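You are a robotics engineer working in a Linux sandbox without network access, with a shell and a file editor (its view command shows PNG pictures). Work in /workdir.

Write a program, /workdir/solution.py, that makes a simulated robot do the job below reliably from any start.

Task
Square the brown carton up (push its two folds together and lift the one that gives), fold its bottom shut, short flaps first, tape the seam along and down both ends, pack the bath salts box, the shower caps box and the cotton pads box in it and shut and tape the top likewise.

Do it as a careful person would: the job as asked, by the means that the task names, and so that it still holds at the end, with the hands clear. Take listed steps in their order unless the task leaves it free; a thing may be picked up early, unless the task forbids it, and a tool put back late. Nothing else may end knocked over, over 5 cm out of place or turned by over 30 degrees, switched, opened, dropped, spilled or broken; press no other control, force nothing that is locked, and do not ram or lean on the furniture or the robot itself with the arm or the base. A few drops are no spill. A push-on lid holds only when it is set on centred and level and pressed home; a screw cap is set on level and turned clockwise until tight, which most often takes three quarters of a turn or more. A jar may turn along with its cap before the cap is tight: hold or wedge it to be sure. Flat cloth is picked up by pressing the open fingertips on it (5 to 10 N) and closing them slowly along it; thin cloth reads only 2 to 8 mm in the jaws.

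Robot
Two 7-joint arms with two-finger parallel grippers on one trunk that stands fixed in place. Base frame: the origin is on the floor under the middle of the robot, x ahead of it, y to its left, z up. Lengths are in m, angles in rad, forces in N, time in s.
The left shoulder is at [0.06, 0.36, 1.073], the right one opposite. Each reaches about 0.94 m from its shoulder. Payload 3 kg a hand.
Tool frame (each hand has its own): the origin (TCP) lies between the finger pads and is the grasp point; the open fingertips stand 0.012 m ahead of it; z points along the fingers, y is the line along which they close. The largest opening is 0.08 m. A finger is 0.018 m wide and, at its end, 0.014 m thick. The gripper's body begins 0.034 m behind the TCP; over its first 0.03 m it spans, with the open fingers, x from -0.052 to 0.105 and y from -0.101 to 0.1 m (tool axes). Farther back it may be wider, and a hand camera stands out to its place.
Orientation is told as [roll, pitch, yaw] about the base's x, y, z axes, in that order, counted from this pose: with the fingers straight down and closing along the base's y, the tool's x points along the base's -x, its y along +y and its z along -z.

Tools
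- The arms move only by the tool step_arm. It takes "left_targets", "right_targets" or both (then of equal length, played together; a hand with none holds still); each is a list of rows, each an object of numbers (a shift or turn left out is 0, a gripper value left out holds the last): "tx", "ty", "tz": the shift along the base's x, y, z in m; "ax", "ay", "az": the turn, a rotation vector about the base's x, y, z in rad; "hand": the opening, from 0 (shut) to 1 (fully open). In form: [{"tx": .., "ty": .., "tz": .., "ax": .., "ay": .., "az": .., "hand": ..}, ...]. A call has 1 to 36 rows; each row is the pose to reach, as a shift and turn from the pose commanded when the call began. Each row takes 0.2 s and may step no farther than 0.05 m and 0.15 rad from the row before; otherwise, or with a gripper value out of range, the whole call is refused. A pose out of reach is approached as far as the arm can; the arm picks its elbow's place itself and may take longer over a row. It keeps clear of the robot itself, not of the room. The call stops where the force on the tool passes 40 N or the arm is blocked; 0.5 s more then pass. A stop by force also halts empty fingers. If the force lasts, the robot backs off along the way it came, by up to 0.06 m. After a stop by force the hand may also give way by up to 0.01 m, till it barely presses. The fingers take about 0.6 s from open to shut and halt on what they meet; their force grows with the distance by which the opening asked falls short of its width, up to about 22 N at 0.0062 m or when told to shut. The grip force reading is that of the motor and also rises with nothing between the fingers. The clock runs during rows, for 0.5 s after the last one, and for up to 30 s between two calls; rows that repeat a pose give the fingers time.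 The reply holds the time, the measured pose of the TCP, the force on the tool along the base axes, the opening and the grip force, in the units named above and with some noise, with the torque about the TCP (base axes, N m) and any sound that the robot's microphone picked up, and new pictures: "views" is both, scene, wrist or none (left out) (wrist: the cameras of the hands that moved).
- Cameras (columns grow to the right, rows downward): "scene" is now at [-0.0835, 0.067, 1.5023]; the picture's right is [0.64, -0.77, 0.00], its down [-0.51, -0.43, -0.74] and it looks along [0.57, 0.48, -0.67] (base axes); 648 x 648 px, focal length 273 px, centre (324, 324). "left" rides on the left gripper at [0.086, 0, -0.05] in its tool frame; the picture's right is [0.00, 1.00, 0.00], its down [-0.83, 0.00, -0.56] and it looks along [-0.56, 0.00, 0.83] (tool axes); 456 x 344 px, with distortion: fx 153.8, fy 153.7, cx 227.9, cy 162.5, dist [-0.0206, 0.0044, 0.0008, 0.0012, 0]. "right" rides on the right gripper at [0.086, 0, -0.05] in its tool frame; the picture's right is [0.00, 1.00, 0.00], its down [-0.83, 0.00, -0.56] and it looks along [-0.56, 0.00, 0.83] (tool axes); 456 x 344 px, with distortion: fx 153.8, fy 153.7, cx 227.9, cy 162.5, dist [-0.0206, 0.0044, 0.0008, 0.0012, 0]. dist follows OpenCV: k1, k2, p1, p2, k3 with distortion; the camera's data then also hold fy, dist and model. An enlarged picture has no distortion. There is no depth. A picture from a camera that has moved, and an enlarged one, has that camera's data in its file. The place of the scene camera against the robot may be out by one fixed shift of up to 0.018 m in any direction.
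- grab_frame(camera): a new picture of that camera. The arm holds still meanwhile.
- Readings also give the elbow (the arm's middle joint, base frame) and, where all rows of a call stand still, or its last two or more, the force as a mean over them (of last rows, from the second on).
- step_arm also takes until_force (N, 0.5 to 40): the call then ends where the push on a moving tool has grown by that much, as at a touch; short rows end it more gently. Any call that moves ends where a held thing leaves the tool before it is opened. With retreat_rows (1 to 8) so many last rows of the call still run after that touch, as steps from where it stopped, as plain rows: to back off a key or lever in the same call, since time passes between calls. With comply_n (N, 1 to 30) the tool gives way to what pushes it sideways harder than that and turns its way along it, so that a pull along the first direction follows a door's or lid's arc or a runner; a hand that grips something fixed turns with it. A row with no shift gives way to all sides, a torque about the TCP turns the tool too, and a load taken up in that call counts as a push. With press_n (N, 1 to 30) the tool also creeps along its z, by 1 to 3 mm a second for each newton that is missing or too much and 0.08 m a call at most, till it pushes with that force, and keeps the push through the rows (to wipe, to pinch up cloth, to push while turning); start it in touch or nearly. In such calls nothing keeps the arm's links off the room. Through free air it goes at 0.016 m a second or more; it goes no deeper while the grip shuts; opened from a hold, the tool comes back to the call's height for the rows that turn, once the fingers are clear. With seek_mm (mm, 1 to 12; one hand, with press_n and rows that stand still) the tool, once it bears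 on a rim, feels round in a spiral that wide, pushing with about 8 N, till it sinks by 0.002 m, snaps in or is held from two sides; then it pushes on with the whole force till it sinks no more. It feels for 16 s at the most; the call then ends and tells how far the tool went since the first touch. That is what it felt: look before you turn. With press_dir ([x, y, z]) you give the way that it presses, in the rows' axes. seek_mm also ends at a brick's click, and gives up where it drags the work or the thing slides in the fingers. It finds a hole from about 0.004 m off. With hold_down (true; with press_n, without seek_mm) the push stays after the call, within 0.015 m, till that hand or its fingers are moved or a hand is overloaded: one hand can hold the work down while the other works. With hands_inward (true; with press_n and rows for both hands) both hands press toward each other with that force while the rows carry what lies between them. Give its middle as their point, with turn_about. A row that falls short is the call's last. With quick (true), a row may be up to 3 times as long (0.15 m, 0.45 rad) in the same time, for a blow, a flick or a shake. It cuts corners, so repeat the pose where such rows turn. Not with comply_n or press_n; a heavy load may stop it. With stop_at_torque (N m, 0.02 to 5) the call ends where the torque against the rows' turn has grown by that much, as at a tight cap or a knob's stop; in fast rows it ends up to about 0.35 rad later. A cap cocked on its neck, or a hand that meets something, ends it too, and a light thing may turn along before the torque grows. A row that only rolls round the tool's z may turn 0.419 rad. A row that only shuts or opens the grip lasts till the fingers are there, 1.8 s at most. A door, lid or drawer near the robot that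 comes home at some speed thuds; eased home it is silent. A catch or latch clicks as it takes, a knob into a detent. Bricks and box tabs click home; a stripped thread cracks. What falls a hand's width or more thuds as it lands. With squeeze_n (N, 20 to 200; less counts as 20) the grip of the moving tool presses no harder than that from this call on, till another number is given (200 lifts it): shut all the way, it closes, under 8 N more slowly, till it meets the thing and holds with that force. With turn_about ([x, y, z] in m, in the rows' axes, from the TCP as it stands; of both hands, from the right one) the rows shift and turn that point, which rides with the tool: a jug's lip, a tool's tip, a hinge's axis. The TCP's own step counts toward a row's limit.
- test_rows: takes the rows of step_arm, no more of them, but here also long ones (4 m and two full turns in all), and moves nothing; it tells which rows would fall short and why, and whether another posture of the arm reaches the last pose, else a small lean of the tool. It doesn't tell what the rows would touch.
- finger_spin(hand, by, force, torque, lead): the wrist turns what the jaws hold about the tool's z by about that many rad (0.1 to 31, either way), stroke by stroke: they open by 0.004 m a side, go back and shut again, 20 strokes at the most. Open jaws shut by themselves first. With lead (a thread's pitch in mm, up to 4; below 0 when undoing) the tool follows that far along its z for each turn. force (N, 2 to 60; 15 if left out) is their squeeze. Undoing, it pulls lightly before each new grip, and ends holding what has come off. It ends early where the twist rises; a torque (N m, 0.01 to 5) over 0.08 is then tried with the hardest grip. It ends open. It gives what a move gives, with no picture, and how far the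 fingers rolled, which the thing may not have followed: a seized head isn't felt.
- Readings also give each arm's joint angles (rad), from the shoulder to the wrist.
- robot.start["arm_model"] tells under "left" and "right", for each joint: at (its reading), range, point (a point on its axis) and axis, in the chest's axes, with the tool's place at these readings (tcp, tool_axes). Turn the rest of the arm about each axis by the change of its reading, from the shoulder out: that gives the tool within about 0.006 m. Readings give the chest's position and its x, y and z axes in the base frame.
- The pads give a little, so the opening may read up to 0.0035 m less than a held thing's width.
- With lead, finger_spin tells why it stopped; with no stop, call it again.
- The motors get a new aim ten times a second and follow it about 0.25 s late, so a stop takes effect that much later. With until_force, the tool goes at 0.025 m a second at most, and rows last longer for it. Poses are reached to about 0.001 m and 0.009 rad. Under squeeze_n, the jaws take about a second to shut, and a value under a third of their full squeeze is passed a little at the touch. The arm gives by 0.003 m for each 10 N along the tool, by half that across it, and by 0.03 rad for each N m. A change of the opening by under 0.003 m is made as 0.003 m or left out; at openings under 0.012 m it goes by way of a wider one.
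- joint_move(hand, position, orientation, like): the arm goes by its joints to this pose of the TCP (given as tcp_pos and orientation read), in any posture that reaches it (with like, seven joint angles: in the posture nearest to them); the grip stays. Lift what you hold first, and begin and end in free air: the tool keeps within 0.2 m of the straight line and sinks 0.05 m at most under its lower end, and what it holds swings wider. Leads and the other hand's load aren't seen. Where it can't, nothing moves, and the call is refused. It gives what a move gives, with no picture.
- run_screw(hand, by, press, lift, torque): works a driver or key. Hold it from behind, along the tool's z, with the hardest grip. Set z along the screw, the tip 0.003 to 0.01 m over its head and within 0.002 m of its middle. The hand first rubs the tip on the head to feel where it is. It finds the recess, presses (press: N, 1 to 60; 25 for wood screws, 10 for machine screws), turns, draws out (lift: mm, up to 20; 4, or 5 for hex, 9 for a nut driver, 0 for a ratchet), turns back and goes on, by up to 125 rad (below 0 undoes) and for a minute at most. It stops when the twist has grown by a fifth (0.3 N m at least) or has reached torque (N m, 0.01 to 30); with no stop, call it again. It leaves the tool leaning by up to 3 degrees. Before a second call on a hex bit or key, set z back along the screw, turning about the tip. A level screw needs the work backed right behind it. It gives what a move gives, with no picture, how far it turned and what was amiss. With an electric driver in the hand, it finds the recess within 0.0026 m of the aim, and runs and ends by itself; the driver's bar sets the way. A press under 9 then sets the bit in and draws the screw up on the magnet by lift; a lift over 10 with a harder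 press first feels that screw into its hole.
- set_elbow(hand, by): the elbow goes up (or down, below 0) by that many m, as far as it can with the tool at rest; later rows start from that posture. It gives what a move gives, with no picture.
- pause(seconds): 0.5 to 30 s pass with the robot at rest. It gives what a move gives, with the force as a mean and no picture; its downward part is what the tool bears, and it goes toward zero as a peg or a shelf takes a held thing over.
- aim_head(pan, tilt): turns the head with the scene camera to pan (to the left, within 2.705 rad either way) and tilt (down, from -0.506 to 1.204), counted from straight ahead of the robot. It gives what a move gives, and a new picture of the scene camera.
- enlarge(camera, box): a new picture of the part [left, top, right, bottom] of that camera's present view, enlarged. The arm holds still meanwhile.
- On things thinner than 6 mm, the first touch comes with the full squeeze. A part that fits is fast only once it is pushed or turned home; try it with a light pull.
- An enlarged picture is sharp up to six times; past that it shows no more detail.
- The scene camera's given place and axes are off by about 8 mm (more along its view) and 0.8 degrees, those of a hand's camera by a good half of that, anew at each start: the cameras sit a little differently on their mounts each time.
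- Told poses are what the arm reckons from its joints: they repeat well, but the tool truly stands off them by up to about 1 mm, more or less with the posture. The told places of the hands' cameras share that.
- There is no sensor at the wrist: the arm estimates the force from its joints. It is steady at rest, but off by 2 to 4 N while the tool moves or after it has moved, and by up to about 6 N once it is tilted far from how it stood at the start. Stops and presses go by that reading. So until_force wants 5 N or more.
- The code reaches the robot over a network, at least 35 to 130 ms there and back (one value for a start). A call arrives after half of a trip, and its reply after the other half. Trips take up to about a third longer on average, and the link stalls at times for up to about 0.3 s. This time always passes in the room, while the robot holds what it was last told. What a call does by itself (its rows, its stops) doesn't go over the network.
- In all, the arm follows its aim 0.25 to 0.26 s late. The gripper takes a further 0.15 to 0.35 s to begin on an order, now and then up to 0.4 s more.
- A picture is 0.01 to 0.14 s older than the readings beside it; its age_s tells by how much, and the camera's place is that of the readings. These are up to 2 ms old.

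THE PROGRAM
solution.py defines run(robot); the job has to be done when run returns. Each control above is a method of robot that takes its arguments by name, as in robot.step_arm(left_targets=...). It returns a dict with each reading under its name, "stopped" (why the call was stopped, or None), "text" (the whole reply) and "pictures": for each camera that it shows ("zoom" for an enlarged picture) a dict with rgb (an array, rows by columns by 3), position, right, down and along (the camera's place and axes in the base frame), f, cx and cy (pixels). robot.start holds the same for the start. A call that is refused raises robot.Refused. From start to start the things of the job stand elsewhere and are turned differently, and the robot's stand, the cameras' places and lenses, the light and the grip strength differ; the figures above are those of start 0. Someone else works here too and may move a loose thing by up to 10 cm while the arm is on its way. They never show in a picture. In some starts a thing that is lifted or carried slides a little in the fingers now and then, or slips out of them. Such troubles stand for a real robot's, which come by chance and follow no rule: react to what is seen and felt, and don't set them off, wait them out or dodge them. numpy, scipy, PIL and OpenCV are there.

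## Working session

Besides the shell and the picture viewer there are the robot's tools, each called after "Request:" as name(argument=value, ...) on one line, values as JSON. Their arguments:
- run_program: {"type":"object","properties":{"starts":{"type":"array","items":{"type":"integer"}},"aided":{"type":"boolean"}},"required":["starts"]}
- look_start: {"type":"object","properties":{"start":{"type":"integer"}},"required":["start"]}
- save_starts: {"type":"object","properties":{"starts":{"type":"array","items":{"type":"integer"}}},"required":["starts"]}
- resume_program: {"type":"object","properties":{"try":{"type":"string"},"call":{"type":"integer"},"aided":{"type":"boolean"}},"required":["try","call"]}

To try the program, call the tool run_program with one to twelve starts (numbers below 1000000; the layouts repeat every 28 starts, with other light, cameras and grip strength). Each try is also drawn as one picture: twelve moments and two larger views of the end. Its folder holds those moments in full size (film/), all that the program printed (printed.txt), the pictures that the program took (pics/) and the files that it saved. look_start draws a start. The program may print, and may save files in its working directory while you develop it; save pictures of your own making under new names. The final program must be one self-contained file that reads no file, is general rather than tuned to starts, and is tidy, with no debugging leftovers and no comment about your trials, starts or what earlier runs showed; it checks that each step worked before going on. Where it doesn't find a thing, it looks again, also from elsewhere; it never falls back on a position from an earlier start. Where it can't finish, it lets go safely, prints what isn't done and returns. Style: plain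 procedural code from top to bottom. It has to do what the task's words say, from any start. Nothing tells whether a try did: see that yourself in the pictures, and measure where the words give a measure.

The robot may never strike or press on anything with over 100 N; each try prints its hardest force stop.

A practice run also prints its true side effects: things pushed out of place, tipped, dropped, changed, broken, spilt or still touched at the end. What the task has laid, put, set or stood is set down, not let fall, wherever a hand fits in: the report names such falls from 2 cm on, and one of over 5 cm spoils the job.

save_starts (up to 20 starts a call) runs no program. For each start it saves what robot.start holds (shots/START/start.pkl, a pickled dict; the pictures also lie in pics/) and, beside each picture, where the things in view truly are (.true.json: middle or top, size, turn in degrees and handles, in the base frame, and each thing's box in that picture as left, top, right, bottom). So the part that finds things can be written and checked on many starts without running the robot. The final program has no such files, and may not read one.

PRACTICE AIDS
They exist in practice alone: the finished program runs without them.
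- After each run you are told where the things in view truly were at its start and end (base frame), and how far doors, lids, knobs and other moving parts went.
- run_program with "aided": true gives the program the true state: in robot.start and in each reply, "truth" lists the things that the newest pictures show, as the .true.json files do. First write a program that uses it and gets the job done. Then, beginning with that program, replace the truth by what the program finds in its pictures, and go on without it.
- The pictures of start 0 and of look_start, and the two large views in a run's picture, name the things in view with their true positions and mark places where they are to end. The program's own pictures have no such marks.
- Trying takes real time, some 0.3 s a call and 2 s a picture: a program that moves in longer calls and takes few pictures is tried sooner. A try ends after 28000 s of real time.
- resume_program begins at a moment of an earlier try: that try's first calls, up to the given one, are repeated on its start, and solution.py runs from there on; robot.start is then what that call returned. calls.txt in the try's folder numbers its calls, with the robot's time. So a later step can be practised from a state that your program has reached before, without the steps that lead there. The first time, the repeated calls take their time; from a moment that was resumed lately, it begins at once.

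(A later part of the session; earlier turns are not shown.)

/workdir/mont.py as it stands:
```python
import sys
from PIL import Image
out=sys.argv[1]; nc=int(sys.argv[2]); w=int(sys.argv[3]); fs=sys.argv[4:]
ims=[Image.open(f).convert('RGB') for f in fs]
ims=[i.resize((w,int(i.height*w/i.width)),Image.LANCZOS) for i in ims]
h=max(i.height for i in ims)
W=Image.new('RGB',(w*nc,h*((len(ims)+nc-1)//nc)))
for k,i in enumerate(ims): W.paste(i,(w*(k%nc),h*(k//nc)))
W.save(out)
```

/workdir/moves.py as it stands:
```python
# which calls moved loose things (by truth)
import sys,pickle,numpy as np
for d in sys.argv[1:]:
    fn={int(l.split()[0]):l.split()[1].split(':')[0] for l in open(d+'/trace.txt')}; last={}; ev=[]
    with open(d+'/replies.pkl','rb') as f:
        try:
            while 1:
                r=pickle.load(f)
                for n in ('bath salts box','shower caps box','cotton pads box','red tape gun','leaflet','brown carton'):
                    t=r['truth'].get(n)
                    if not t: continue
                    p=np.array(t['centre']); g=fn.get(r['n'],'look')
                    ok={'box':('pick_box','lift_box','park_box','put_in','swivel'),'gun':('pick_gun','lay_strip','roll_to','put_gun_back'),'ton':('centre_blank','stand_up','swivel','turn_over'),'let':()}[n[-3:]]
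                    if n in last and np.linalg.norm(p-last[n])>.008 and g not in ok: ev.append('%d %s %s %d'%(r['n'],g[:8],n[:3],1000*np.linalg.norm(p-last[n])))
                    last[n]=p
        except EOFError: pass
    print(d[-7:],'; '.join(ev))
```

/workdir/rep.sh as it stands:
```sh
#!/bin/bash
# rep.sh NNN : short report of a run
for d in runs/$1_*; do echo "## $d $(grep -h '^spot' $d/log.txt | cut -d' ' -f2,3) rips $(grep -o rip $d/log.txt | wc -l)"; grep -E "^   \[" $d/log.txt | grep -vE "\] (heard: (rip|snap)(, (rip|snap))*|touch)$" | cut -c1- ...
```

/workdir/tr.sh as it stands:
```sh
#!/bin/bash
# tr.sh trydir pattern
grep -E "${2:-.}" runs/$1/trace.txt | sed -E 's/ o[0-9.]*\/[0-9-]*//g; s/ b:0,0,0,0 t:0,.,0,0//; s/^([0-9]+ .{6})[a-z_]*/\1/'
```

Request:
run_program(starts=[15,27,2,6,9,23,0], aided=true)

```text
start 15: the program ran to its end; ended at 99 s after 77 calls; force stops 0; side effects: none; picture: runs/050_start15/film.png
truly, at the start (base frame, m): bath salts box middle [0.757, 0.215, 0.768], turned -137.0 degrees; brown carton inside top [0.676, -0.204, 0.817], turned -100.0 degrees; shower caps box middle [0.691, 0.049, 0.759], turned 39.0 degrees; cotton pads box middle [0.867, -0.006, 0.77], turned -70.0 degrees; brown carton back bottom flap middle [0.612, -0.335, 0.754], turned to 0.0 degrees (shut 90.0, open 0.0); brown carton back wall middle [0.694, -0.349, 0.754], turned to 178.0 degrees (shut 90.0, open 0.0); brown carton front bottom flap middle [0.635, -0.197, 0.745], turned to 0.0 degrees (shut 90.0, open 0.0); brown carton left bottom flap middle [0.645, -0.163, 0.751], turned to 0.0 degrees (shut 90.0, open 0.0); brown carton back top flap middle [0.777, -0.363, 0.754], turned to 0.0 degrees (shut 90.0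, open 0.0); brown carton left wall middle [0.723, -0.177, 0.751], turned to 2.0 degrees (shut 90.0, open 0.0); brown carton front top flap middle [0.8, -0.225, 0.745], turned to 0.0 degrees (shut 90.0, open 0.0); brown carton left top flap middle [0.802, -0.19, 0.751], turned to 0.0 degrees (shut 90.0, open 0.0)
truly, at the end (base frame, m): brown carton middle [0.718, -0.211, 0.745], turned -100.0 degrees; bath salts box middle [0.717, 0.301, 0.768], turned -179.0 degrees; brown carton inside top [0.676, -0.204, 0.817], turned -100.0 degrees; shower caps box middle [0.662, 0.396, 0.759], turned 1.0 degrees; cotton pads box middle [0.867, -0.006, 0.77], turned -70.0 degrees; brown carton left wall middle [0.724, -0.177, 0.751], turned to 2.0 degrees (shut 90.0, open 0.0); brown carton left bottom flap middle [0.645, -0.163, 0.751], turned to 0.0 degrees (shut 90.0, open 0.0); brown carton left top flap middle [0.802, -0.19, 0.751], turned to 0.0 degrees (shut 90.0, open 0.0); brown carton front bottom flap middle [0.635, -0.197, 0.745], turned to 0.0 degrees (shut 90.0, open 0.0)
truly, parts that move: brown carton back bottom flap turns from 90 (shut) to 0 (open) degrees: 0 at the start, 0 to 0 on the way, 0 at the end; brown carton back wall turns from 90 (shut) to 0 (open) degrees: 178 at the start, 178 to 178 on the way, 178 at the end; brown carton front bottom flap turns from 90 (shut) to 0 (open) degrees: 0 at the start, 0 to 0 on the way, 0 at the end; brown carton left bottom flap turns from 90 (shut) to 0 (open) degrees: 0 at the start, 0 to 0 on the way, 0 at the end; brown carton back top flap turns from 90 (shut) to 0 (open) degrees: 0 at the start, 0 to 0 on the way, 0 at the end; brown carton left wall turns from 90 (shut) to 0 (open) degrees: 2 at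 the start, 2 to 2 on the way, 2 at the end; brown carton front top flap turns from 90 (shut) to 0 (open) degrees: 0 at the start, 0 to 0 on the way, 0 at the end; brown carton left top flap turns from 90 (shut) to 0 (open) degrees: 0 at the start, 0 to 0 on the way, 0 at the end

start 27: the program ran to its end; ended at 370 s after 178 calls; force stops 0; side effects: none; picture: runs/050_start27/film.png
truly, at the start (base frame, m): brown carton middle [0.619, 0.12, 0.733], turned -75.0 degrees; bath salts box middle [0.531, 0.281, 0.756], turned 95.0 degrees; brown carton inside top [0.578, 0.11, 0.805], turned -75.0 degrees; shower caps box middle [0.59, 0.505, 0.747], turned -15.0 degrees; cotton pads box middle [0.418, 0.32, 0.758], turned 135.0 degrees; brown carton back wall middle [0.654, -0.015, 0.742], turned to 178.0 degrees (shut 90.0, open 0.0); brown carton back bottom flap middle [0.573, -0.036, 0.742], turned to 0.0 degrees (shut 90.0, open 0.0); brown carton back top flap middle [0.735, 0.006, 0.742], turned to 0.0 degrees (shut 90.0, open 0.0); brown carton front bottom flap middle [0.538, 0.099, 0.733], turned to 0.0 degrees (shut 90.0, open 0.0); brown carton left wall middle [0.61, 0.154, 0.739], turned to 2.0 degrees (shut 90.0, open 0.0); brown carton left bottom flap middle [0.533, 0.134, 0.739], turned to 0.0 degrees (shut 90.0, open 0.0); brown carton front top flap middle [0.7, 0.141, 0.733], turned to 0.0 degrees (shut 90.0, open 0.0); brown carton left top flap middle [0.687, 0.174, 0.739], turned to 0.0 degrees (shut 90.0, open 0.0); red tape gun middle [0.758, -0.242, 0.76], turned 25.0 degrees; leaflet middle [0.993, 0.145, 0.864], turned -75.0 degrees
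truly, at the end (base frame, m): brown carton middle [0.612, 0.093, 0.781], turned 178.0 degrees; bath salts box middle [0.451, 0.651, 0.756], turned -165.0 degrees; brown carton inside top [0.614, 0.165, 0.739], turned 178.0 degrees; shower caps box middle [0.59, 0.505, 0.747], turned -15.0 degrees; cotton pads box middle [0.45, 0.535, 0.758], turned -165.0 degrees; brown carton back top flap middle [0.611, 0.263, 0.854], turned to -47.0 degrees (shut 90.0, open 0.0)
truly, parts that move: brown carton back wall turns from 90 (shut) to 0 (open) degrees: 178 at the start, 47.5 to 178 on the way, 92.6 at the end; brown carton back bottom flap turns from 90 (shut) to 0 (open) degrees: 0 at the start, 0 to 90.4 on the way, 90.3 at the end; brown carton back top flap turns from 90 (shut) to 0 (open) degrees: 0 at the start, -89.3 to 2 on the way, -47 at the end; brown carton front bottom flap turns from 90 (shut) to 0 (open) degrees: 0 at the start, -0.2 to 90.3 on the way, 90.2 at the end; brown carton left wall turns from 90 (shut) to 0 (open) degrees: 2 at the start, 2 to 132.5 on the way, 87.4 at the end; brown carton left bottom flap turns from 90 (shut) to 0 (open) degrees: 0 at the start, 0 to 151.3 on the way, 90 at the end; brown carton front top flap turns from 90 (shut) to 0 (open) degrees: 0 at the start, -88.1 to 0.7 on the way, -46.4 at the end; brown carton left top flap turns from 90 (shut) to 0 (open) degrees: 0 at the start, 0 to 0 on the way, 0 at the end

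start 2: the program ran to its end; ended at 410 s after 222 calls; force stops 1, the hardest at 50 N; side effects: supply carton back bottom is still touched; supply carton front bottom is still touched; picture: runs/050_start2/film.png
truly, at the start (base frame, m): brown carton middle [0.577, -0.24, 0.738], turned -95.0 degrees; bath salts box middle [0.841, -0.176, 0.761], turned -87.0 degrees; brown carton inside top [0.536, -0.237, 0.81], turned -95.0 degrees; shower caps box middle [0.742, -0.002, 0.752], turned 63.0 degrees; cotton pads box middle [0.752, -0.13, 0.763], turned 44.0 degrees; brown carton back wall middle [0.565, -0.38, 0.747], turned to 178.0 degrees (shut 90.0, open 0.0); brown carton back bottom flap middle [0.482, -0.372, 0.747], turned to 0.0 degrees (shut 90.0, open 0.0); brown carton back top flap middle [0.649, -0.387, 0.747], turned to 0.0 degrees (shut 90.0, open 0.0); brown carton front bottom flap middle [0.494, -0.233, 0.738], turned to 0.0 degrees (shut 90.0, open 0.0); brown carton left wall middle [0.581, -0.205, 0.744], turned to 2.0 degrees (shut 90.0, open 0.0); brown carton left bottom flap middle [0.501, -0.198, 0.744], turned to 0.0 degrees (shut 90.0, open 0.0); brown carton front top flap middle [0.661, -0.248, 0.738], turned to 0.0 degrees (shut 90.0, open 0.0); brown carton left top flap middle [0.66, -0.212, 0.744], turned to 0.0 degrees (shut 90.0, open 0.0)
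truly, at the end (base frame, m): brown carton middle [0.619, -0.015, 0.855], turned -178.0 degrees; bath salts box middle [0.803, 0.19, 0.761], turned -8.0 degrees; brown carton inside top [0.622, -0.086, 0.897], turned -178.0 degrees; shower caps box middle [0.622, 0.29, 0.752], turned 172.0 degrees; cotton pads box middle [0.733, 0.275, 0.763], turned -7.0 degrees; brown carton front bottom flap middle [0.619, -0.027, 0.937], turned to 20.6 degrees (shut 90.0, open 0.0); brown carton back bottom flap middle [0.624, -0.146, 0.937], turned to 20.2 degrees (shut 90.0, open 0.0); brown carton back wall middle [0.625, -0.158, 0.855], turned to 90.1 degrees (shut 90.0, open 0.0); brown carton left bottom flap middle [0.693, -0.083, 0.897], turned to 94.4 degrees (shut 90.0, open 0.0); brown carton right bottom flap middle [0.55, -0.089, 0.905], turned to 81.3 degrees (shut 90.0, open 0.0); brown carton left wall middle [0.729, -0.082, 0.855], turned to 89.9 degrees (shut 90.0, open 0.0); brown carton right wall middle [0.515, -0.091, 0.855], turned to 89.9 degrees (shut 90.0, open 0.0); brown carton front top flap middle [0.619, -0.015, 0.771], turned to 0.3 degrees (shut 90.0, open 0.0); brown carton back top flap middle [0.625, -0.158, 0.771], turned to 0.6 degrees (shut 90.0, open 0.0); brown carton left top flap middle [0.728, -0.082, 0.775], turned to 0.0 degrees (shut 90.0, open 0.0); brown carton right top flap middle [0.515, -0.09, 0.775], turned to -0.0 degrees (shut 90.0, open 0.0)
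truly, parts that move: brown carton back wall turns from 90 (shut) to 0 (open) degrees: 178 at the start, 48.7 to 178 on the way, 90.1 at the end; brown carton back bottom flap turns from 90 (shut) to 0 (open) degrees: 0 at the start, 0 to 20.3 on the way, 20.2 at the end; brown carton back top flap turns from 90 (shut) to 0 (open) degrees: 0 at the start, 0 to 0.6 on the way, 0.6 at the end; brown carton front bottom flap turns from 90 (shut) to 0 (open) degrees: 0 at the start, -0.2 to 20.7 on the way, 20.6 at the end; brown carton left wall turns from 90 (shut) to 0 (open) degrees: 2 at the start, 2 to 131.3 on the way, 89.9 at the end; brown carton left bottom flap turns from 90 (shut) to 0 (open) degrees: 0 at the start, 0 to 156.3 on the way, 94.4 at the end; brown carton front top flap turns from 90 (shut) to 0 (open) degrees: 0 at the start, 0 to 0.4 on the way, 0.3 at the end; brown carton left top flap turns from 90 (shut) to 0 (open) degrees: 0 at the start, 0 to 0 on the way, 0 at the end

start 6: the program ran to its end; ended at 692 s after 316 calls; force stops 0; side effects: none; picture: runs/050_start6/film.png
truly, at the start (base frame, m): brown carton middle [0.694, 0.018, 0.733], turned -92.0 degrees; bath salts box middle [0.562, 0.198, 0.756], turned 37.0 degrees; brown carton inside top [0.651, 0.02, 0.805], turned -92.0 degrees; shower caps box middle [0.512, 0.308, 0.747], turned -162.0 degrees; cotton pads box middle [0.621, 0.326, 0.758], turned -157.0 degrees; brown carton back bottom flap middle [0.605, -0.119, 0.742], turned to 0.0 degrees (shut 90.0, open 0.0); brown carton front bottom flap middle [0.61, 0.021, 0.733], turned to 0.0 degrees (shut 90.0, open 0.0); brown carton right bottom flap middle [0.608, -0.154, 0.735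], turned to -0.0 degrees (shut 90.0, open 0.0); brown carton left bottom flap middle [0.615, 0.056, 0.739], turned to 0.0 degrees (shut 90.0, open 0.0); brown carton back wall middle [0.689, -0.121, 0.742], turned to 178.0 degrees (shut 90.0, open 0.0); brown carton left wall middle [0.695, 0.053, 0.739], turned to 2.0 degrees (shut 90.0, open 0.0)
truly, at the end (base frame, m): brown carton middle [0.629, 0.005, 0.781], turned -180.0 degrees; bath salts box middle [0.68, 0.076, 0.763], turned 0.0 degrees; brown carton inside top [0.628, 0.077, 0.739], turned -180.0 degrees; shower caps box middle [0.678, 0.077, 0.804], turned 180.0 degrees; cotton pads box middle [0.582, 0.074, 0.765], turned 0.0 degrees; red tape gun middle [0.696, -0.332, 0.76], turned 12.0 degrees; brown carton front top flap middle [0.628, 0.041, 0.829], turned to 90.3 degrees (shut 90.0, open 0.0); brown carton back top flap middle [0.624, 0.113, 0.829], turned to 90.3 degrees (shut 90.0, open 0.0)
truly, parts that move: brown carton back bottom flap turns from 90 (shut) to 0 (open) degrees: 0 at the start, 0 to 90.3 on the way, 90 at the end; brown carton front bottom flap turns from 90 (shut) to 0 (open) degrees: 0 at the start, -0.2 to 90.4 on the way, 90 at the end; brown carton right bottom flap turns from 90 (shut) to 0 (open) degrees: -0 at the start, -0 to 149.3 on the way, 89.7 at the end; brown carton left bottom flap turns from 90 (shut) to 0 (open) degrees: 0 at the start, 0 to 142.1 on the way, 89.7 at the end; brown carton back wall turns from 90 (shut) to 0 (open) degrees: 178 at the start, 46.2 to 178 on the way, 91.5 at the end; brown carton left wall turns from 90 (shut) to 0 (open) degrees: 2 at the start, 2 to 133.8 on the way, 88.5 at the end; brown carton back top flap turns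 from 90 (shut) to 0 (open) degrees: 0 at the start, -88.8 to 90.3 on the way, 90.3 at the end; brown carton left top flap turns from 90 (shut) to 0 (open) degrees: 0 at the start, 0 to 93.3 on the way, 90 at the end

start 9: the program ran to its end; ended at 746 s after 339 calls; force stops 0; side effects: none; picture: runs/050_start9/film.png
truly, at the start (base frame, m): bath salts box middle [0.504, 0.248, 0.757], turned -14.0 degrees; brown carton inside top [0.679, 0.119, 0.805], turned -85.0 degrees; shower caps box middle [0.565, 0.379, 0.748], turned 73.0 degrees; cotton pads box middle [0.725, 0.338, 0.759], turned -99.0 degrees; brown carton back bottom flap middle [0.649, -0.024, 0.743], turned to 0.0 degrees (shut 90.0, open 0.0); brown carton right bottom flap middle [0.656, -0.059, 0.736], turned to -0.0 degrees (shut 90.0, open 0.0); brown carton front bottom flap middle [0.637, 0.115, 0.734], turned to 0.0 degrees (shut 90.0, open 0.0); brown carton back wall middle [0.733, -0.017, 0.743], turned to 178.0 degrees (shut 90.0, open 0.0); brown carton left bottom flap middle [0.638, 0.151, 0.74], turned to 0.0 degrees (shut 90.0, open 0.0); brown carton left wall middle [0.718, 0.158, 0.74], turned to 2.0 degrees (shut 90.0, open 0.0); red tape gun middle [0.739, -0.299, 0.761], turned 34.0 degrees; brown carton back top flap middle [0.816, -0.009, 0.743], turned to 0.0 degrees (shut 90.0, open 0.0)
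truly, at the end (base frame, m): brown carton middle [0.621, 0.048, 0.782], turned 179.0 degrees; bath salts box middle [0.671, 0.118, 0.764], turned -2.0 degrees; brown carton inside top [0.622, 0.12, 0.74], turned 179.0 degrees; shower caps box middle [0.671, 0.119, 0.805], turned 178.0 degrees; cotton pads box middle [0.576, 0.12, 0.766], turned 178.0 degrees; red tape gun middle [0.735, -0.298, 0.761], turned 34.0 degrees; brown carton front top flap middle [0.621, 0.084, 0.83], turned to 90.3 degrees (shut 90.0, open 0.0); brown carton back top flap middle [0.616, 0.156, 0.83], turned to 90.3 degrees (shut 90.0, open 0.0); brown carton right top flap middle [0.548, 0.123, 0.826], turned to 90.0 degrees (shut 90.0, open 0.0)
truly, parts that move: brown carton back bottom flap turns from 90 (shut) to 0 (open) degrees: 0 at the start, 0 to 90.4 on the way, 90 at the end; brown carton right bottom flap turns from 90 (shut) to 0 (open) degrees: -0 at the start, -0 to 143.4 on the way, 89.7 at the end; brown carton front bottom flap turns from 90 (shut) to 0 (open) degrees: 0 at the start, 0 to 90.3 on the way, 90 at the end; brown carton back wall turns from 90 (shut) to 0 (open) degrees: 178 at the start, 47.5 to 178 on the way, 92.8 at the end; brown carton left bottom flap turns from 90 (shut) to 0 (open) degrees: 0 at the start, 0 to 147.9 on the way, 89.7 at the end; brown carton left wall turns from 90 (shut) to 0 (open) degrees: 2 at the start, 2 to 132.5 on the way, 87.2 at the end; brown carton back top flap turns from 90 (shut) to 0 (open) degrees: 0 at the start, -88.3 to 90.3 on the way, 90.3 at the end; brown carton left top flap turns from 90 (shut) to 0 (open) degrees: 0 at the start, 0 to 93.4 on the way, 90 at the end

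start 23: the program ran to its end; ended at 694 s after 302 calls; force stops 0; side effects: none; picture: runs/050_start23/film.png
truly, at the start (base frame, m): brown carton middle [0.601, -0.017, 0.738], turned -2.0 degrees; bath salts box middle [0.731, 0.353, 0.761], turned -9.0 degrees; brown carton inside top [0.6, -0.06, 0.809], turned -2.0 degrees; shower caps box middle [0.628, 0.212, 0.752], turned -74.0 degrees; cotton pads box middle [0.75, 0.226, 0.763], turned 36.0 degrees; brown carton left bottom flap middle [0.564, -0.096, 0.744], turned to 0.0 degrees (shut 90.0, open 0.0); brown carton left top flap middle [0.568, 0.064, 0.744], turned to 0.0 degrees (shut 90.0, open 0.0); brown carton front bottom flap middle [0.599, -0.101, 0.738], turned to 0.0 degrees (shut 90.0, open 0.0); brown carton front top flap middle [0.604, 0.066, 0.738], turned to 0.0 degrees (shut 90.0, open 0.0); brown carton left wall middle [0.566, -0.016, 0.744], turned to 2.0 degrees (shut 90.0, open 0.0); brown carton back bottom flap middle [0.739, -0.105, 0.746], turned to 0.0 degrees (shut 90.0, open 0.0); brown carton back wall middle [0.741, -0.022, 0.746], turned to 178.0 degrees (shut 90.0, open 0.0); brown carton back top flap middle [0.744, 0.062, 0.746], turned to 0.0 degrees (shut 90.0, open 0.0)
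truly, at the end (base frame, m): brown carton middle [0.638, -0.06, 0.786], turned -179.0 degrees; bath salts box middle [0.685, 0.011, 0.768], turned 1.0 degrees; brown carton inside top [0.637, 0.011, 0.744], turned -179.0 degrees; shower caps box middle [0.685, 0.012, 0.809], turned 1.0 degrees; cotton pads box middle [0.589, 0.008, 0.77], turned 179.0 degrees; red tape gun middle [0.757, -0.375, 0.765], turned -1.0 degrees; brown carton back top flap middle [0.63, 0.047, 0.834], turned to 90.3 degrees (shut 90.0, open 0.0); brown carton back wall middle [0.629, 0.083, 0.786], turned to 92.7 degrees (shut 90.0, open 0.0); brown carton front top flap middle [0.638, -0.025, 0.834], turned to 90.3 degrees (shut 90.0, open 0.0)
truly, parts that move: brown carton left bottom flap turns from 90 (shut) to 0 (open) degrees: 0 at the start, 0 to 148.8 on the way, 89.7 at the end; brown carton left top flap turns from 90 (shut) to 0 (open) degrees: 0 at the start, 0 to 93.3 on the way, 90 at the end; brown carton front bottom flap turns from 90 (shut) to 0 (open) degrees: 0 at the start, 0 to 90.4 on the way, 90 at the end; brown carton front top flap turns from 90 (shut) to 0 (open) degrees: 0 at the start, -88.2 to 90.3 on the way, 90.3 at the end; brown carton left wall turns from 90 (shut) to 0 (open) degrees: 2 at the start, 2 to 133.5 on the way, 87.3 at the end; brown carton back bottom flap turns from 90 (shut) to 0 (open) degrees: 0 at the start, 0 to 90.3 on the way, 90 at the end; brown carton back wall turns from 90 (shut) to 0 (open) degrees: 178 at the start, 46.5 to 178 on the way, 92.7 at the end; brown carton back top flap turns from 90 (shut) to 0 (open) degrees: 0 at the start, -88.2 to 90.3 on the way, 90.3 at the end

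start 0: the program ran to its end; ended at 16 s after 18 calls; force stops 0; side effects: none; picture: runs/050_start0/film.png
truly, at the start (base frame, m): brown carton middle [0.63, 0.398, 0.744], turned -51.0 degrees; bath salts box middle [0.478, 0.563, 0.768], turned 1.0 degrees; brown carton inside top [0.598, 0.371, 0.816], turned -51.0 degrees; shower caps box middle [0.319, 0.675, 0.759], turned -53.0 degrees; cotton pads box middle [0.555, 0.757, 0.77], turned 44.0 degrees; brown carton left bottom flap middle [0.546, 0.374, 0.751], turned to 0.0 degrees (shut 90.0, open 0.0); brown carton back bottom flap middle [0.654, 0.237, 0.753], turned to 0.0 degrees (shut 90.0, open 0.0); brown carton right bottom flap middle [0.68, 0.212, 0.747], turned to -0.0 degrees (shut 90.0, open 0.0); brown carton left wall middle [0.608, 0.425, 0.751], turned to 2.0 degrees (shut 90.0, open 0.0); brown carton front bottom flap middle [0.565, 0.345, 0.744], turned to 0.0 degrees (shut 90.0, open 0.0); brown carton left top flap middle [0.67, 0.476, 0.751], turned to 0.0 degrees (shut 90.0, open 0.0); brown carton front top flap middle [0.695, 0.451, 0.744], turned to 0.0 degrees (shut 90.0, open 0.0); brown carton back wall middle [0.719, 0.29, 0.753], turned to 178.0 degrees (shut 90.0, open 0.0)
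truly, at the end (base frame, m): brown carton middle [0.63, 0.398, 0.744], turned -51.0 degrees; bath salts box middle [0.478, 0.563, 0.768], turned 1.0 degrees; brown carton inside top [0.598, 0.371, 0.816], turned -51.0 degrees; shower caps box middle [0.319, 0.675, 0.759], turned -53.0 degrees; cotton pads box middle [0.555, 0.757, 0.77], turned 44.0 degrees; brown carton left top flap middle [0.67, 0.476, 0.751], turned to 0.0 degrees (shut 90.0, open 0.0); brown carton front top flap middle [0.695, 0.451, 0.744], turned to 0.0 degrees (shut 90.0, open 0.0); brown carton left wall middle [0.608, 0.425, 0.751], turned to 2.0 degrees (shut 90.0, open 0.0); brown carton left bottom flap middle [0.546, 0.374, 0.751], turned to 0.0 degrees (shut 90.0, open 0.0); brown carton front bottom flap middle [0.565, 0.345, 0.744], turned to 0.0 degrees (shut 90.0, open 0.0); leaflet middle [0.846, 0.593, 0.875], turned -49.0 degrees; brown carton back top flap middle [0.784, 0.343, 0.753], turned to 0.0 degrees (shut 90.0, open 0.0); brown carton back wall middle [0.719, 0.29, 0.753], turned to 178.0 degrees (shut 90.0, open 0.0); brown carton back bottom flap middle [0.654, 0.237, 0.753], turned to 0.0 degrees (shut 90.0, open 0.0); brown carton right bottom flap middle [0.68, 0.212, 0.747], turned to -0.0 degrees (shut 90.0, open 0.0); red tape gun middle [0.944, 0.19, 0.772], turned 48.0 degrees
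truly, parts that move: brown carton left bottom flap turns from 90 (shut) to 0 (open) degrees: 0 at the start, 0 to 0 on the way, 0 at the end; brown carton back bottom flap turns from 90 (shut) to 0 (open) degrees: 0 at the start, 0 to 0 on the way, 0 at the end; brown carton right bottom flap turns from 90 (shut) to 0 (open) degrees: -0 at the start, -0 to -0 on the way, -0 at the end; brown carton left wall turns from 90 (shut) to 0 (open) degrees: 2 at the start, 2 to 2 on the way, 2 at the end; brown carton front bottom flap turns from 90 (shut) to 0 (open) degrees: 0 at the start, 0 to 0 on the way, 0 at the end; brown carton left top flap turns from 90 (shut) to 0 (open) degrees: 0 at the start, 0 to 0 on the way, 0 at the end; brown carton front top flap turns from 90 (shut) to 0 (open) degrees: 0 at the start, 0 to 0 on the way, 0 at the end; brown carton back wall turns from 90 (shut) to 0 (open) degrees: 178 at the start, 178 to 178 on the way, 178 at the end
```

```bash
cd /workdir; ./rep.sh 050; python3 moves.py runs/050_*; grep -h "^tape" runs/050*/log.txt
```

```text
## runs/050_start0  rips 0
   [17] the right wrist leant on something, up to 37 N / stopped in row 2 (right hand): the arm was blocked
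FAIL @17 Trouble('stopped in row 2 (right hand): the arm was blocked; the commanded pose is now the measured one') [('calibrate_camera', 527), ('move_both', 204), ('move', 193)] w178 b:0,0,0,0 t:0,-,0,0 
## runs/050_start15 (690,0,742) 0 rips 0
   [76] right hand out of reach, approached as far as the arm can: row 18 (row 18: the arm is stretched; short by 0.009 m and 0.017 rad)
FAIL @76 Trouble('a pose is out of reach') [('make_room', 695), ('park_box', 667), ('pick_box', 642), ('slide_box', 614), ('move_one', 208), ('move', 193)] w178 b:0,0,0,0 t:0,-,0,0 
## runs/050_start2 (624,-88,735) -8 rips 0
   [69] stopped in row 8 (left hand): the held thing left the tool
   [119] stopped in row 7 (left hand): the held thing left the tool
   [131] stopped in row 12 (left hand): the held thing left the tool
   [221] stopped in row 12 (left hand): the force on the tool passed its limit at 50 N
FAIL @221 Trouble('stopped in row 12 (left hand): the force on the tool passed its limit at 50 N') [('fold_long_flaps', 897), ('push_long_flaps', 889), ('move', 193)] w90 b:94,81,20,20 t:0,0,0,0 
## runs/050_start23 (630,11,735) 1 rips 24
== END @302 t693 w93 b:89,90,90,90 t:90,88,90,90
## runs/050_start27 (609,163,731) 15 rips 14
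FAIL @177 Trouble('the bath salts box is not to be seen') [('pack', 1090), ('put_in', 1069), ('find_box', 384), ('find', 1166), ('find', 371)] w93 b:90,90,90,90 t:0,0,-46,-47 
## runs/050_start6 (625,77,731) 7 rips 27
== END @316 t691 w92 b:89,89,90,90 t:90,88,90,90
## runs/050_start9 (618,120,732) 11 rips 24
   [211] stopped in row 5 (left hand): the held thing left the tool
== END @339 t746 w93 b:89,89,90,90 t:90,90,90,90
_start0 
start15 
_start2 54 slide_bo cot 93; 92 slide_bo bat 51; 104 slide_bo bat 126; 162 open_bla bro 11; 175 open_bla bro 13; 207 fold_sho bro 8
start23 
start27 
_start6 
_start9 
tape 0.42 0.59 held (-2,0,1,0,-7,0)
tape 0.43 0.5 held (-2,0,1,0,-1,0)
tape 0.36 0.45 held (-3,0,6,0,19,0)
tape 0.32 0.49 held (-3,0,3,0,7,0)
tape 0.29 0.34 held (-3,0,3,0,8,0)
tape 0.43 0.49 held (-3,0,5,0,19,0)
tape 0.39 0.48 held (-3,0,4,0,17,0)
```

```bash
cd /workdir && grep -vE "^\S+ (shower|cotton)" runs/050_start2/log.txt | sed -n '/\[119\]/,$p' | cut -c1-130 | head -32; ./tr.sh 050_start2 "open_b|stand_up|fold_sh|push_l" | cut -c1-100; tail -4 runs/050_start27/log.txt | head -3; grep bath runs/050_start27/log.txt | tail -3
```

```text
   [119] stopped in row 7 (left hand): the held thing left the tool
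122 bath s (716,-10) 115 q0.63 err(2,0) -0.5 z-0.7
126 bath s (716,-9) 115 q0.62 err(2,1) -0.1 z-0.7
   [131] stopped in row 12 (left hand): the held thing left the tool
134 bath s (801,178) 164 q0.63 err(3,1) 1.5 z-0.7
138 bath s (800,178) 164 q0.61 err(2,1) 1.4 z-0.7
148 bath s (806,191) -7 q0.61 err(3,1) 1.1 z-0.7
== 4 slide the flat carton to the spot @150 t220
152 carton (568,-310) 88 q0.94 err(-2,1) 1.9 z-0.7
158 carton (613,-174) 84 q0.94 err(2,0) 1.1 z-0.7
== 5 square the carton up @158 t237
165 carton (611,-188) 84 q0.94 err(2,0) 0.5 z-0.7
171 carton (613,-173) 83 q0.94 err(2,0) 1.2 z-0.7
178 carton (611,-187) 83 q0.94 err(2,0) 1.3 z-0.7
184 carton (612,-173) 83 q0.94 err(2,0) 1.5 z-0.7
197 CARTON (621,-97) -98 q0.98 [87.] err(1,1) -0.1 w93 b:0,0,0,0 t:0,0,0,0
== 6 stand it bottom up @197 t342
205 CARTON (625,-87) 81 q0.97 [-0.  1.  1. -0.  3.] err(3,-1) 0.5 w89 b:0,0,0,0 t:0,0,0,0
== 7 fold the bottom's short flaps @205 t361
211 CARTON (625,-93) 82 q0.97 [ 1. 70. 75. -2.  2.] err(3,0) -0.2 w90 b:94,80,0,0 t:0,0,0,0
219 CARTON (621,-87) 3 q0.98 [ 1. 70. 70. -1.  1.] err(1,0) -0.7 w92 b:94,80,0,0 t:0,0,0,0
== 8 fold the bottom's long flaps @219 t403
   [221] stopped in row 12 (left hand): the force on the tool passed its limit at 50 N
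FAIL @221 Trouble('stopped in row 12 (left hand): the force on the tool passed its limit at 50 N (the readings are from after the 
159 open_b:748 L(637,20,810) f(0,0,0) R(592,-322,826) f(1,-2,2) w178
160 open_b:749 L(637,20,809) f(0,0,-2) R(592,-322,826) f(0,-2,2) w178
161 open_b:750 L(638,19,750) f(0,0,2) R(593,-322,766) f(-1,-1,2) w178
162 open_b:752 L(636,-4,750) f(0,6,3) R(596,-297,768) f(-2,-6,6) w178
172 open_b:748 L(640,20,810) f(0,0,0) R(592,-320,827) f(-1,-3,0) w178
173 open_b:749 L(640,21,809) f(0,0,0) R(592,-320,827) f(-1,-2,0) w178
174 open_b:750 L(639,20,749) f(0,0,2) R(592,-320,767) f(-1,-2,1) w178
175 open_b:752 L(636,-5,750) f(0,4,2) R(595,-295,768) f(-1,-5,4) w178
185 open_b:748 L(638,20,809) f(0,-1,0) R(590,-321,825) f(0,-1,2) w178
186 open_b:749 L(638,20,809) f(-1,-1,0) R(590,-321,825) f(0,-1,2) w178
187 open_b:750 L(638,20,749) f(1,1,-1) R(591,-321,765) f(0,0,0) w178
188 open_b:752 L(640,8,750) f(3,27,5) R(594,-308,765) f(-4,-29,1) w178
189 open_b:756 L(637,11,750) f(0,3,0) R(597,-274,848) f(1,-6,1) w139
190 open_b:760 L(638,15,751) f(0,3,-4) R(611,-180,895) f(-5,-4,19) w92
191 open_b:763 L(639,31,753) f(0,-1,1) R(615,-152,892) f(-1,-1,14) w84
192 open_b:764 L(664,214,953) f(0,0,-2) R(615,-152,892) f(0,-1,13) w84
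193 open_b:765 L(665,214,953) f(0,0,-2) R(624,-77,861) f(0,-2,3) w49
194 open_b:766 L(665,214,953) f(0,0,-2) R(623,-77,861) f(0,-1,3) w49
195 open_b:767 L(665,214,953) f(0,0,-2) R(608,-193,924) f(1,-1,0) w93
198 stand_:796 L(641,41,911) f(-1,1,-2) R(599,-249,914) f(-5,0,3) w93
199 stand_:797 L(640,31,852) f(1,0,-1) R(600,-240,854) f(-3,0,5) w93
200 stand_:798 L(639,16,851) f(3,16,0) R(603,-223,854) f(-4,-14,8) w90
201 stand_:804 L(684,26,868) f(2,14,0) R(648,-212,870) f(-4,-15,3) w89
202 stand_:805 L(684,26,854) f(2,13,1) R(649,-213,856) f(-5,-13,3) w89
203 stand_:806 L(695,116,894) f(1,2,-2) R(635,-302,897) f(-2,1,4) w89
206 fold_s:857 L(653,90,960) f(0,1,-1) R(597,-264,962) f(0,-3,1) w89
207 fold_s:859 L(644,31,876) f(1,-1,4) R(606,-206,878) f(-1,0,5) w90 b:156,133,0,0 t:0,0,0,0
208 fold_s:860 L(644,31,876) f(0,-1,4) R(606,-206,878) f(0,0,4) w90 b:156,134,0,0 t:0,0,0,0
209 fold_s:861 L(644,33,1010) f(-1,1,-1) R(606,-207,1013) f(1,0,0) w90 b:94,80,0,0 t:0,0,0,0
221 push_l:889 L(628,-16,954) f(0,9,3) R(630,-156,956) f(-2,-9,2) w90 b:94,81,20,20 t:0,0,0,0
164 CARTON (613,165) -2 q0.97 [-1.  2.  2.  3.  0.] err(1,1) 0.3 w93 b:90,90,90,90 t:0,0,0,1
== 11 pack the three boxes @164 t350
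171 CARTON (611,165) -2 q0.97 [ -1.   0.   0. -44. -46.] err(0,0) 0.0 w93 b:90,90,90,90 t:0,0,-46,-47
52 bath s (531,282) 96 q0.61 err(0,1) 0.9 z0.2
62 bath s (451,650) 16 q0.60 err(0,-1) 1.3 z0.2
FAIL @177 Trouble('the bath salts box is not to be seen') [('pack', 1090), ('put_in', 1069), ('find_box', 384), ('find', 1166), ('find', 371)] w93 b:90,90,90,90 t:0,0,-46,-47 [-1.265, -0.604, 0.668, 2.417, 0.384, 1.244, -0.817] [-0.192, -0.475, -0.262, 2.428, -0.126, 1.178, -0.377]
```

```bash
cd /workdir && python3 mont.py pics/m.png 3 420 $(ls runs/050_start27/pics/*scene.png | tail -2) $(ls runs/050_start0/film/* | tail -1)
```

```text
(no output)
```

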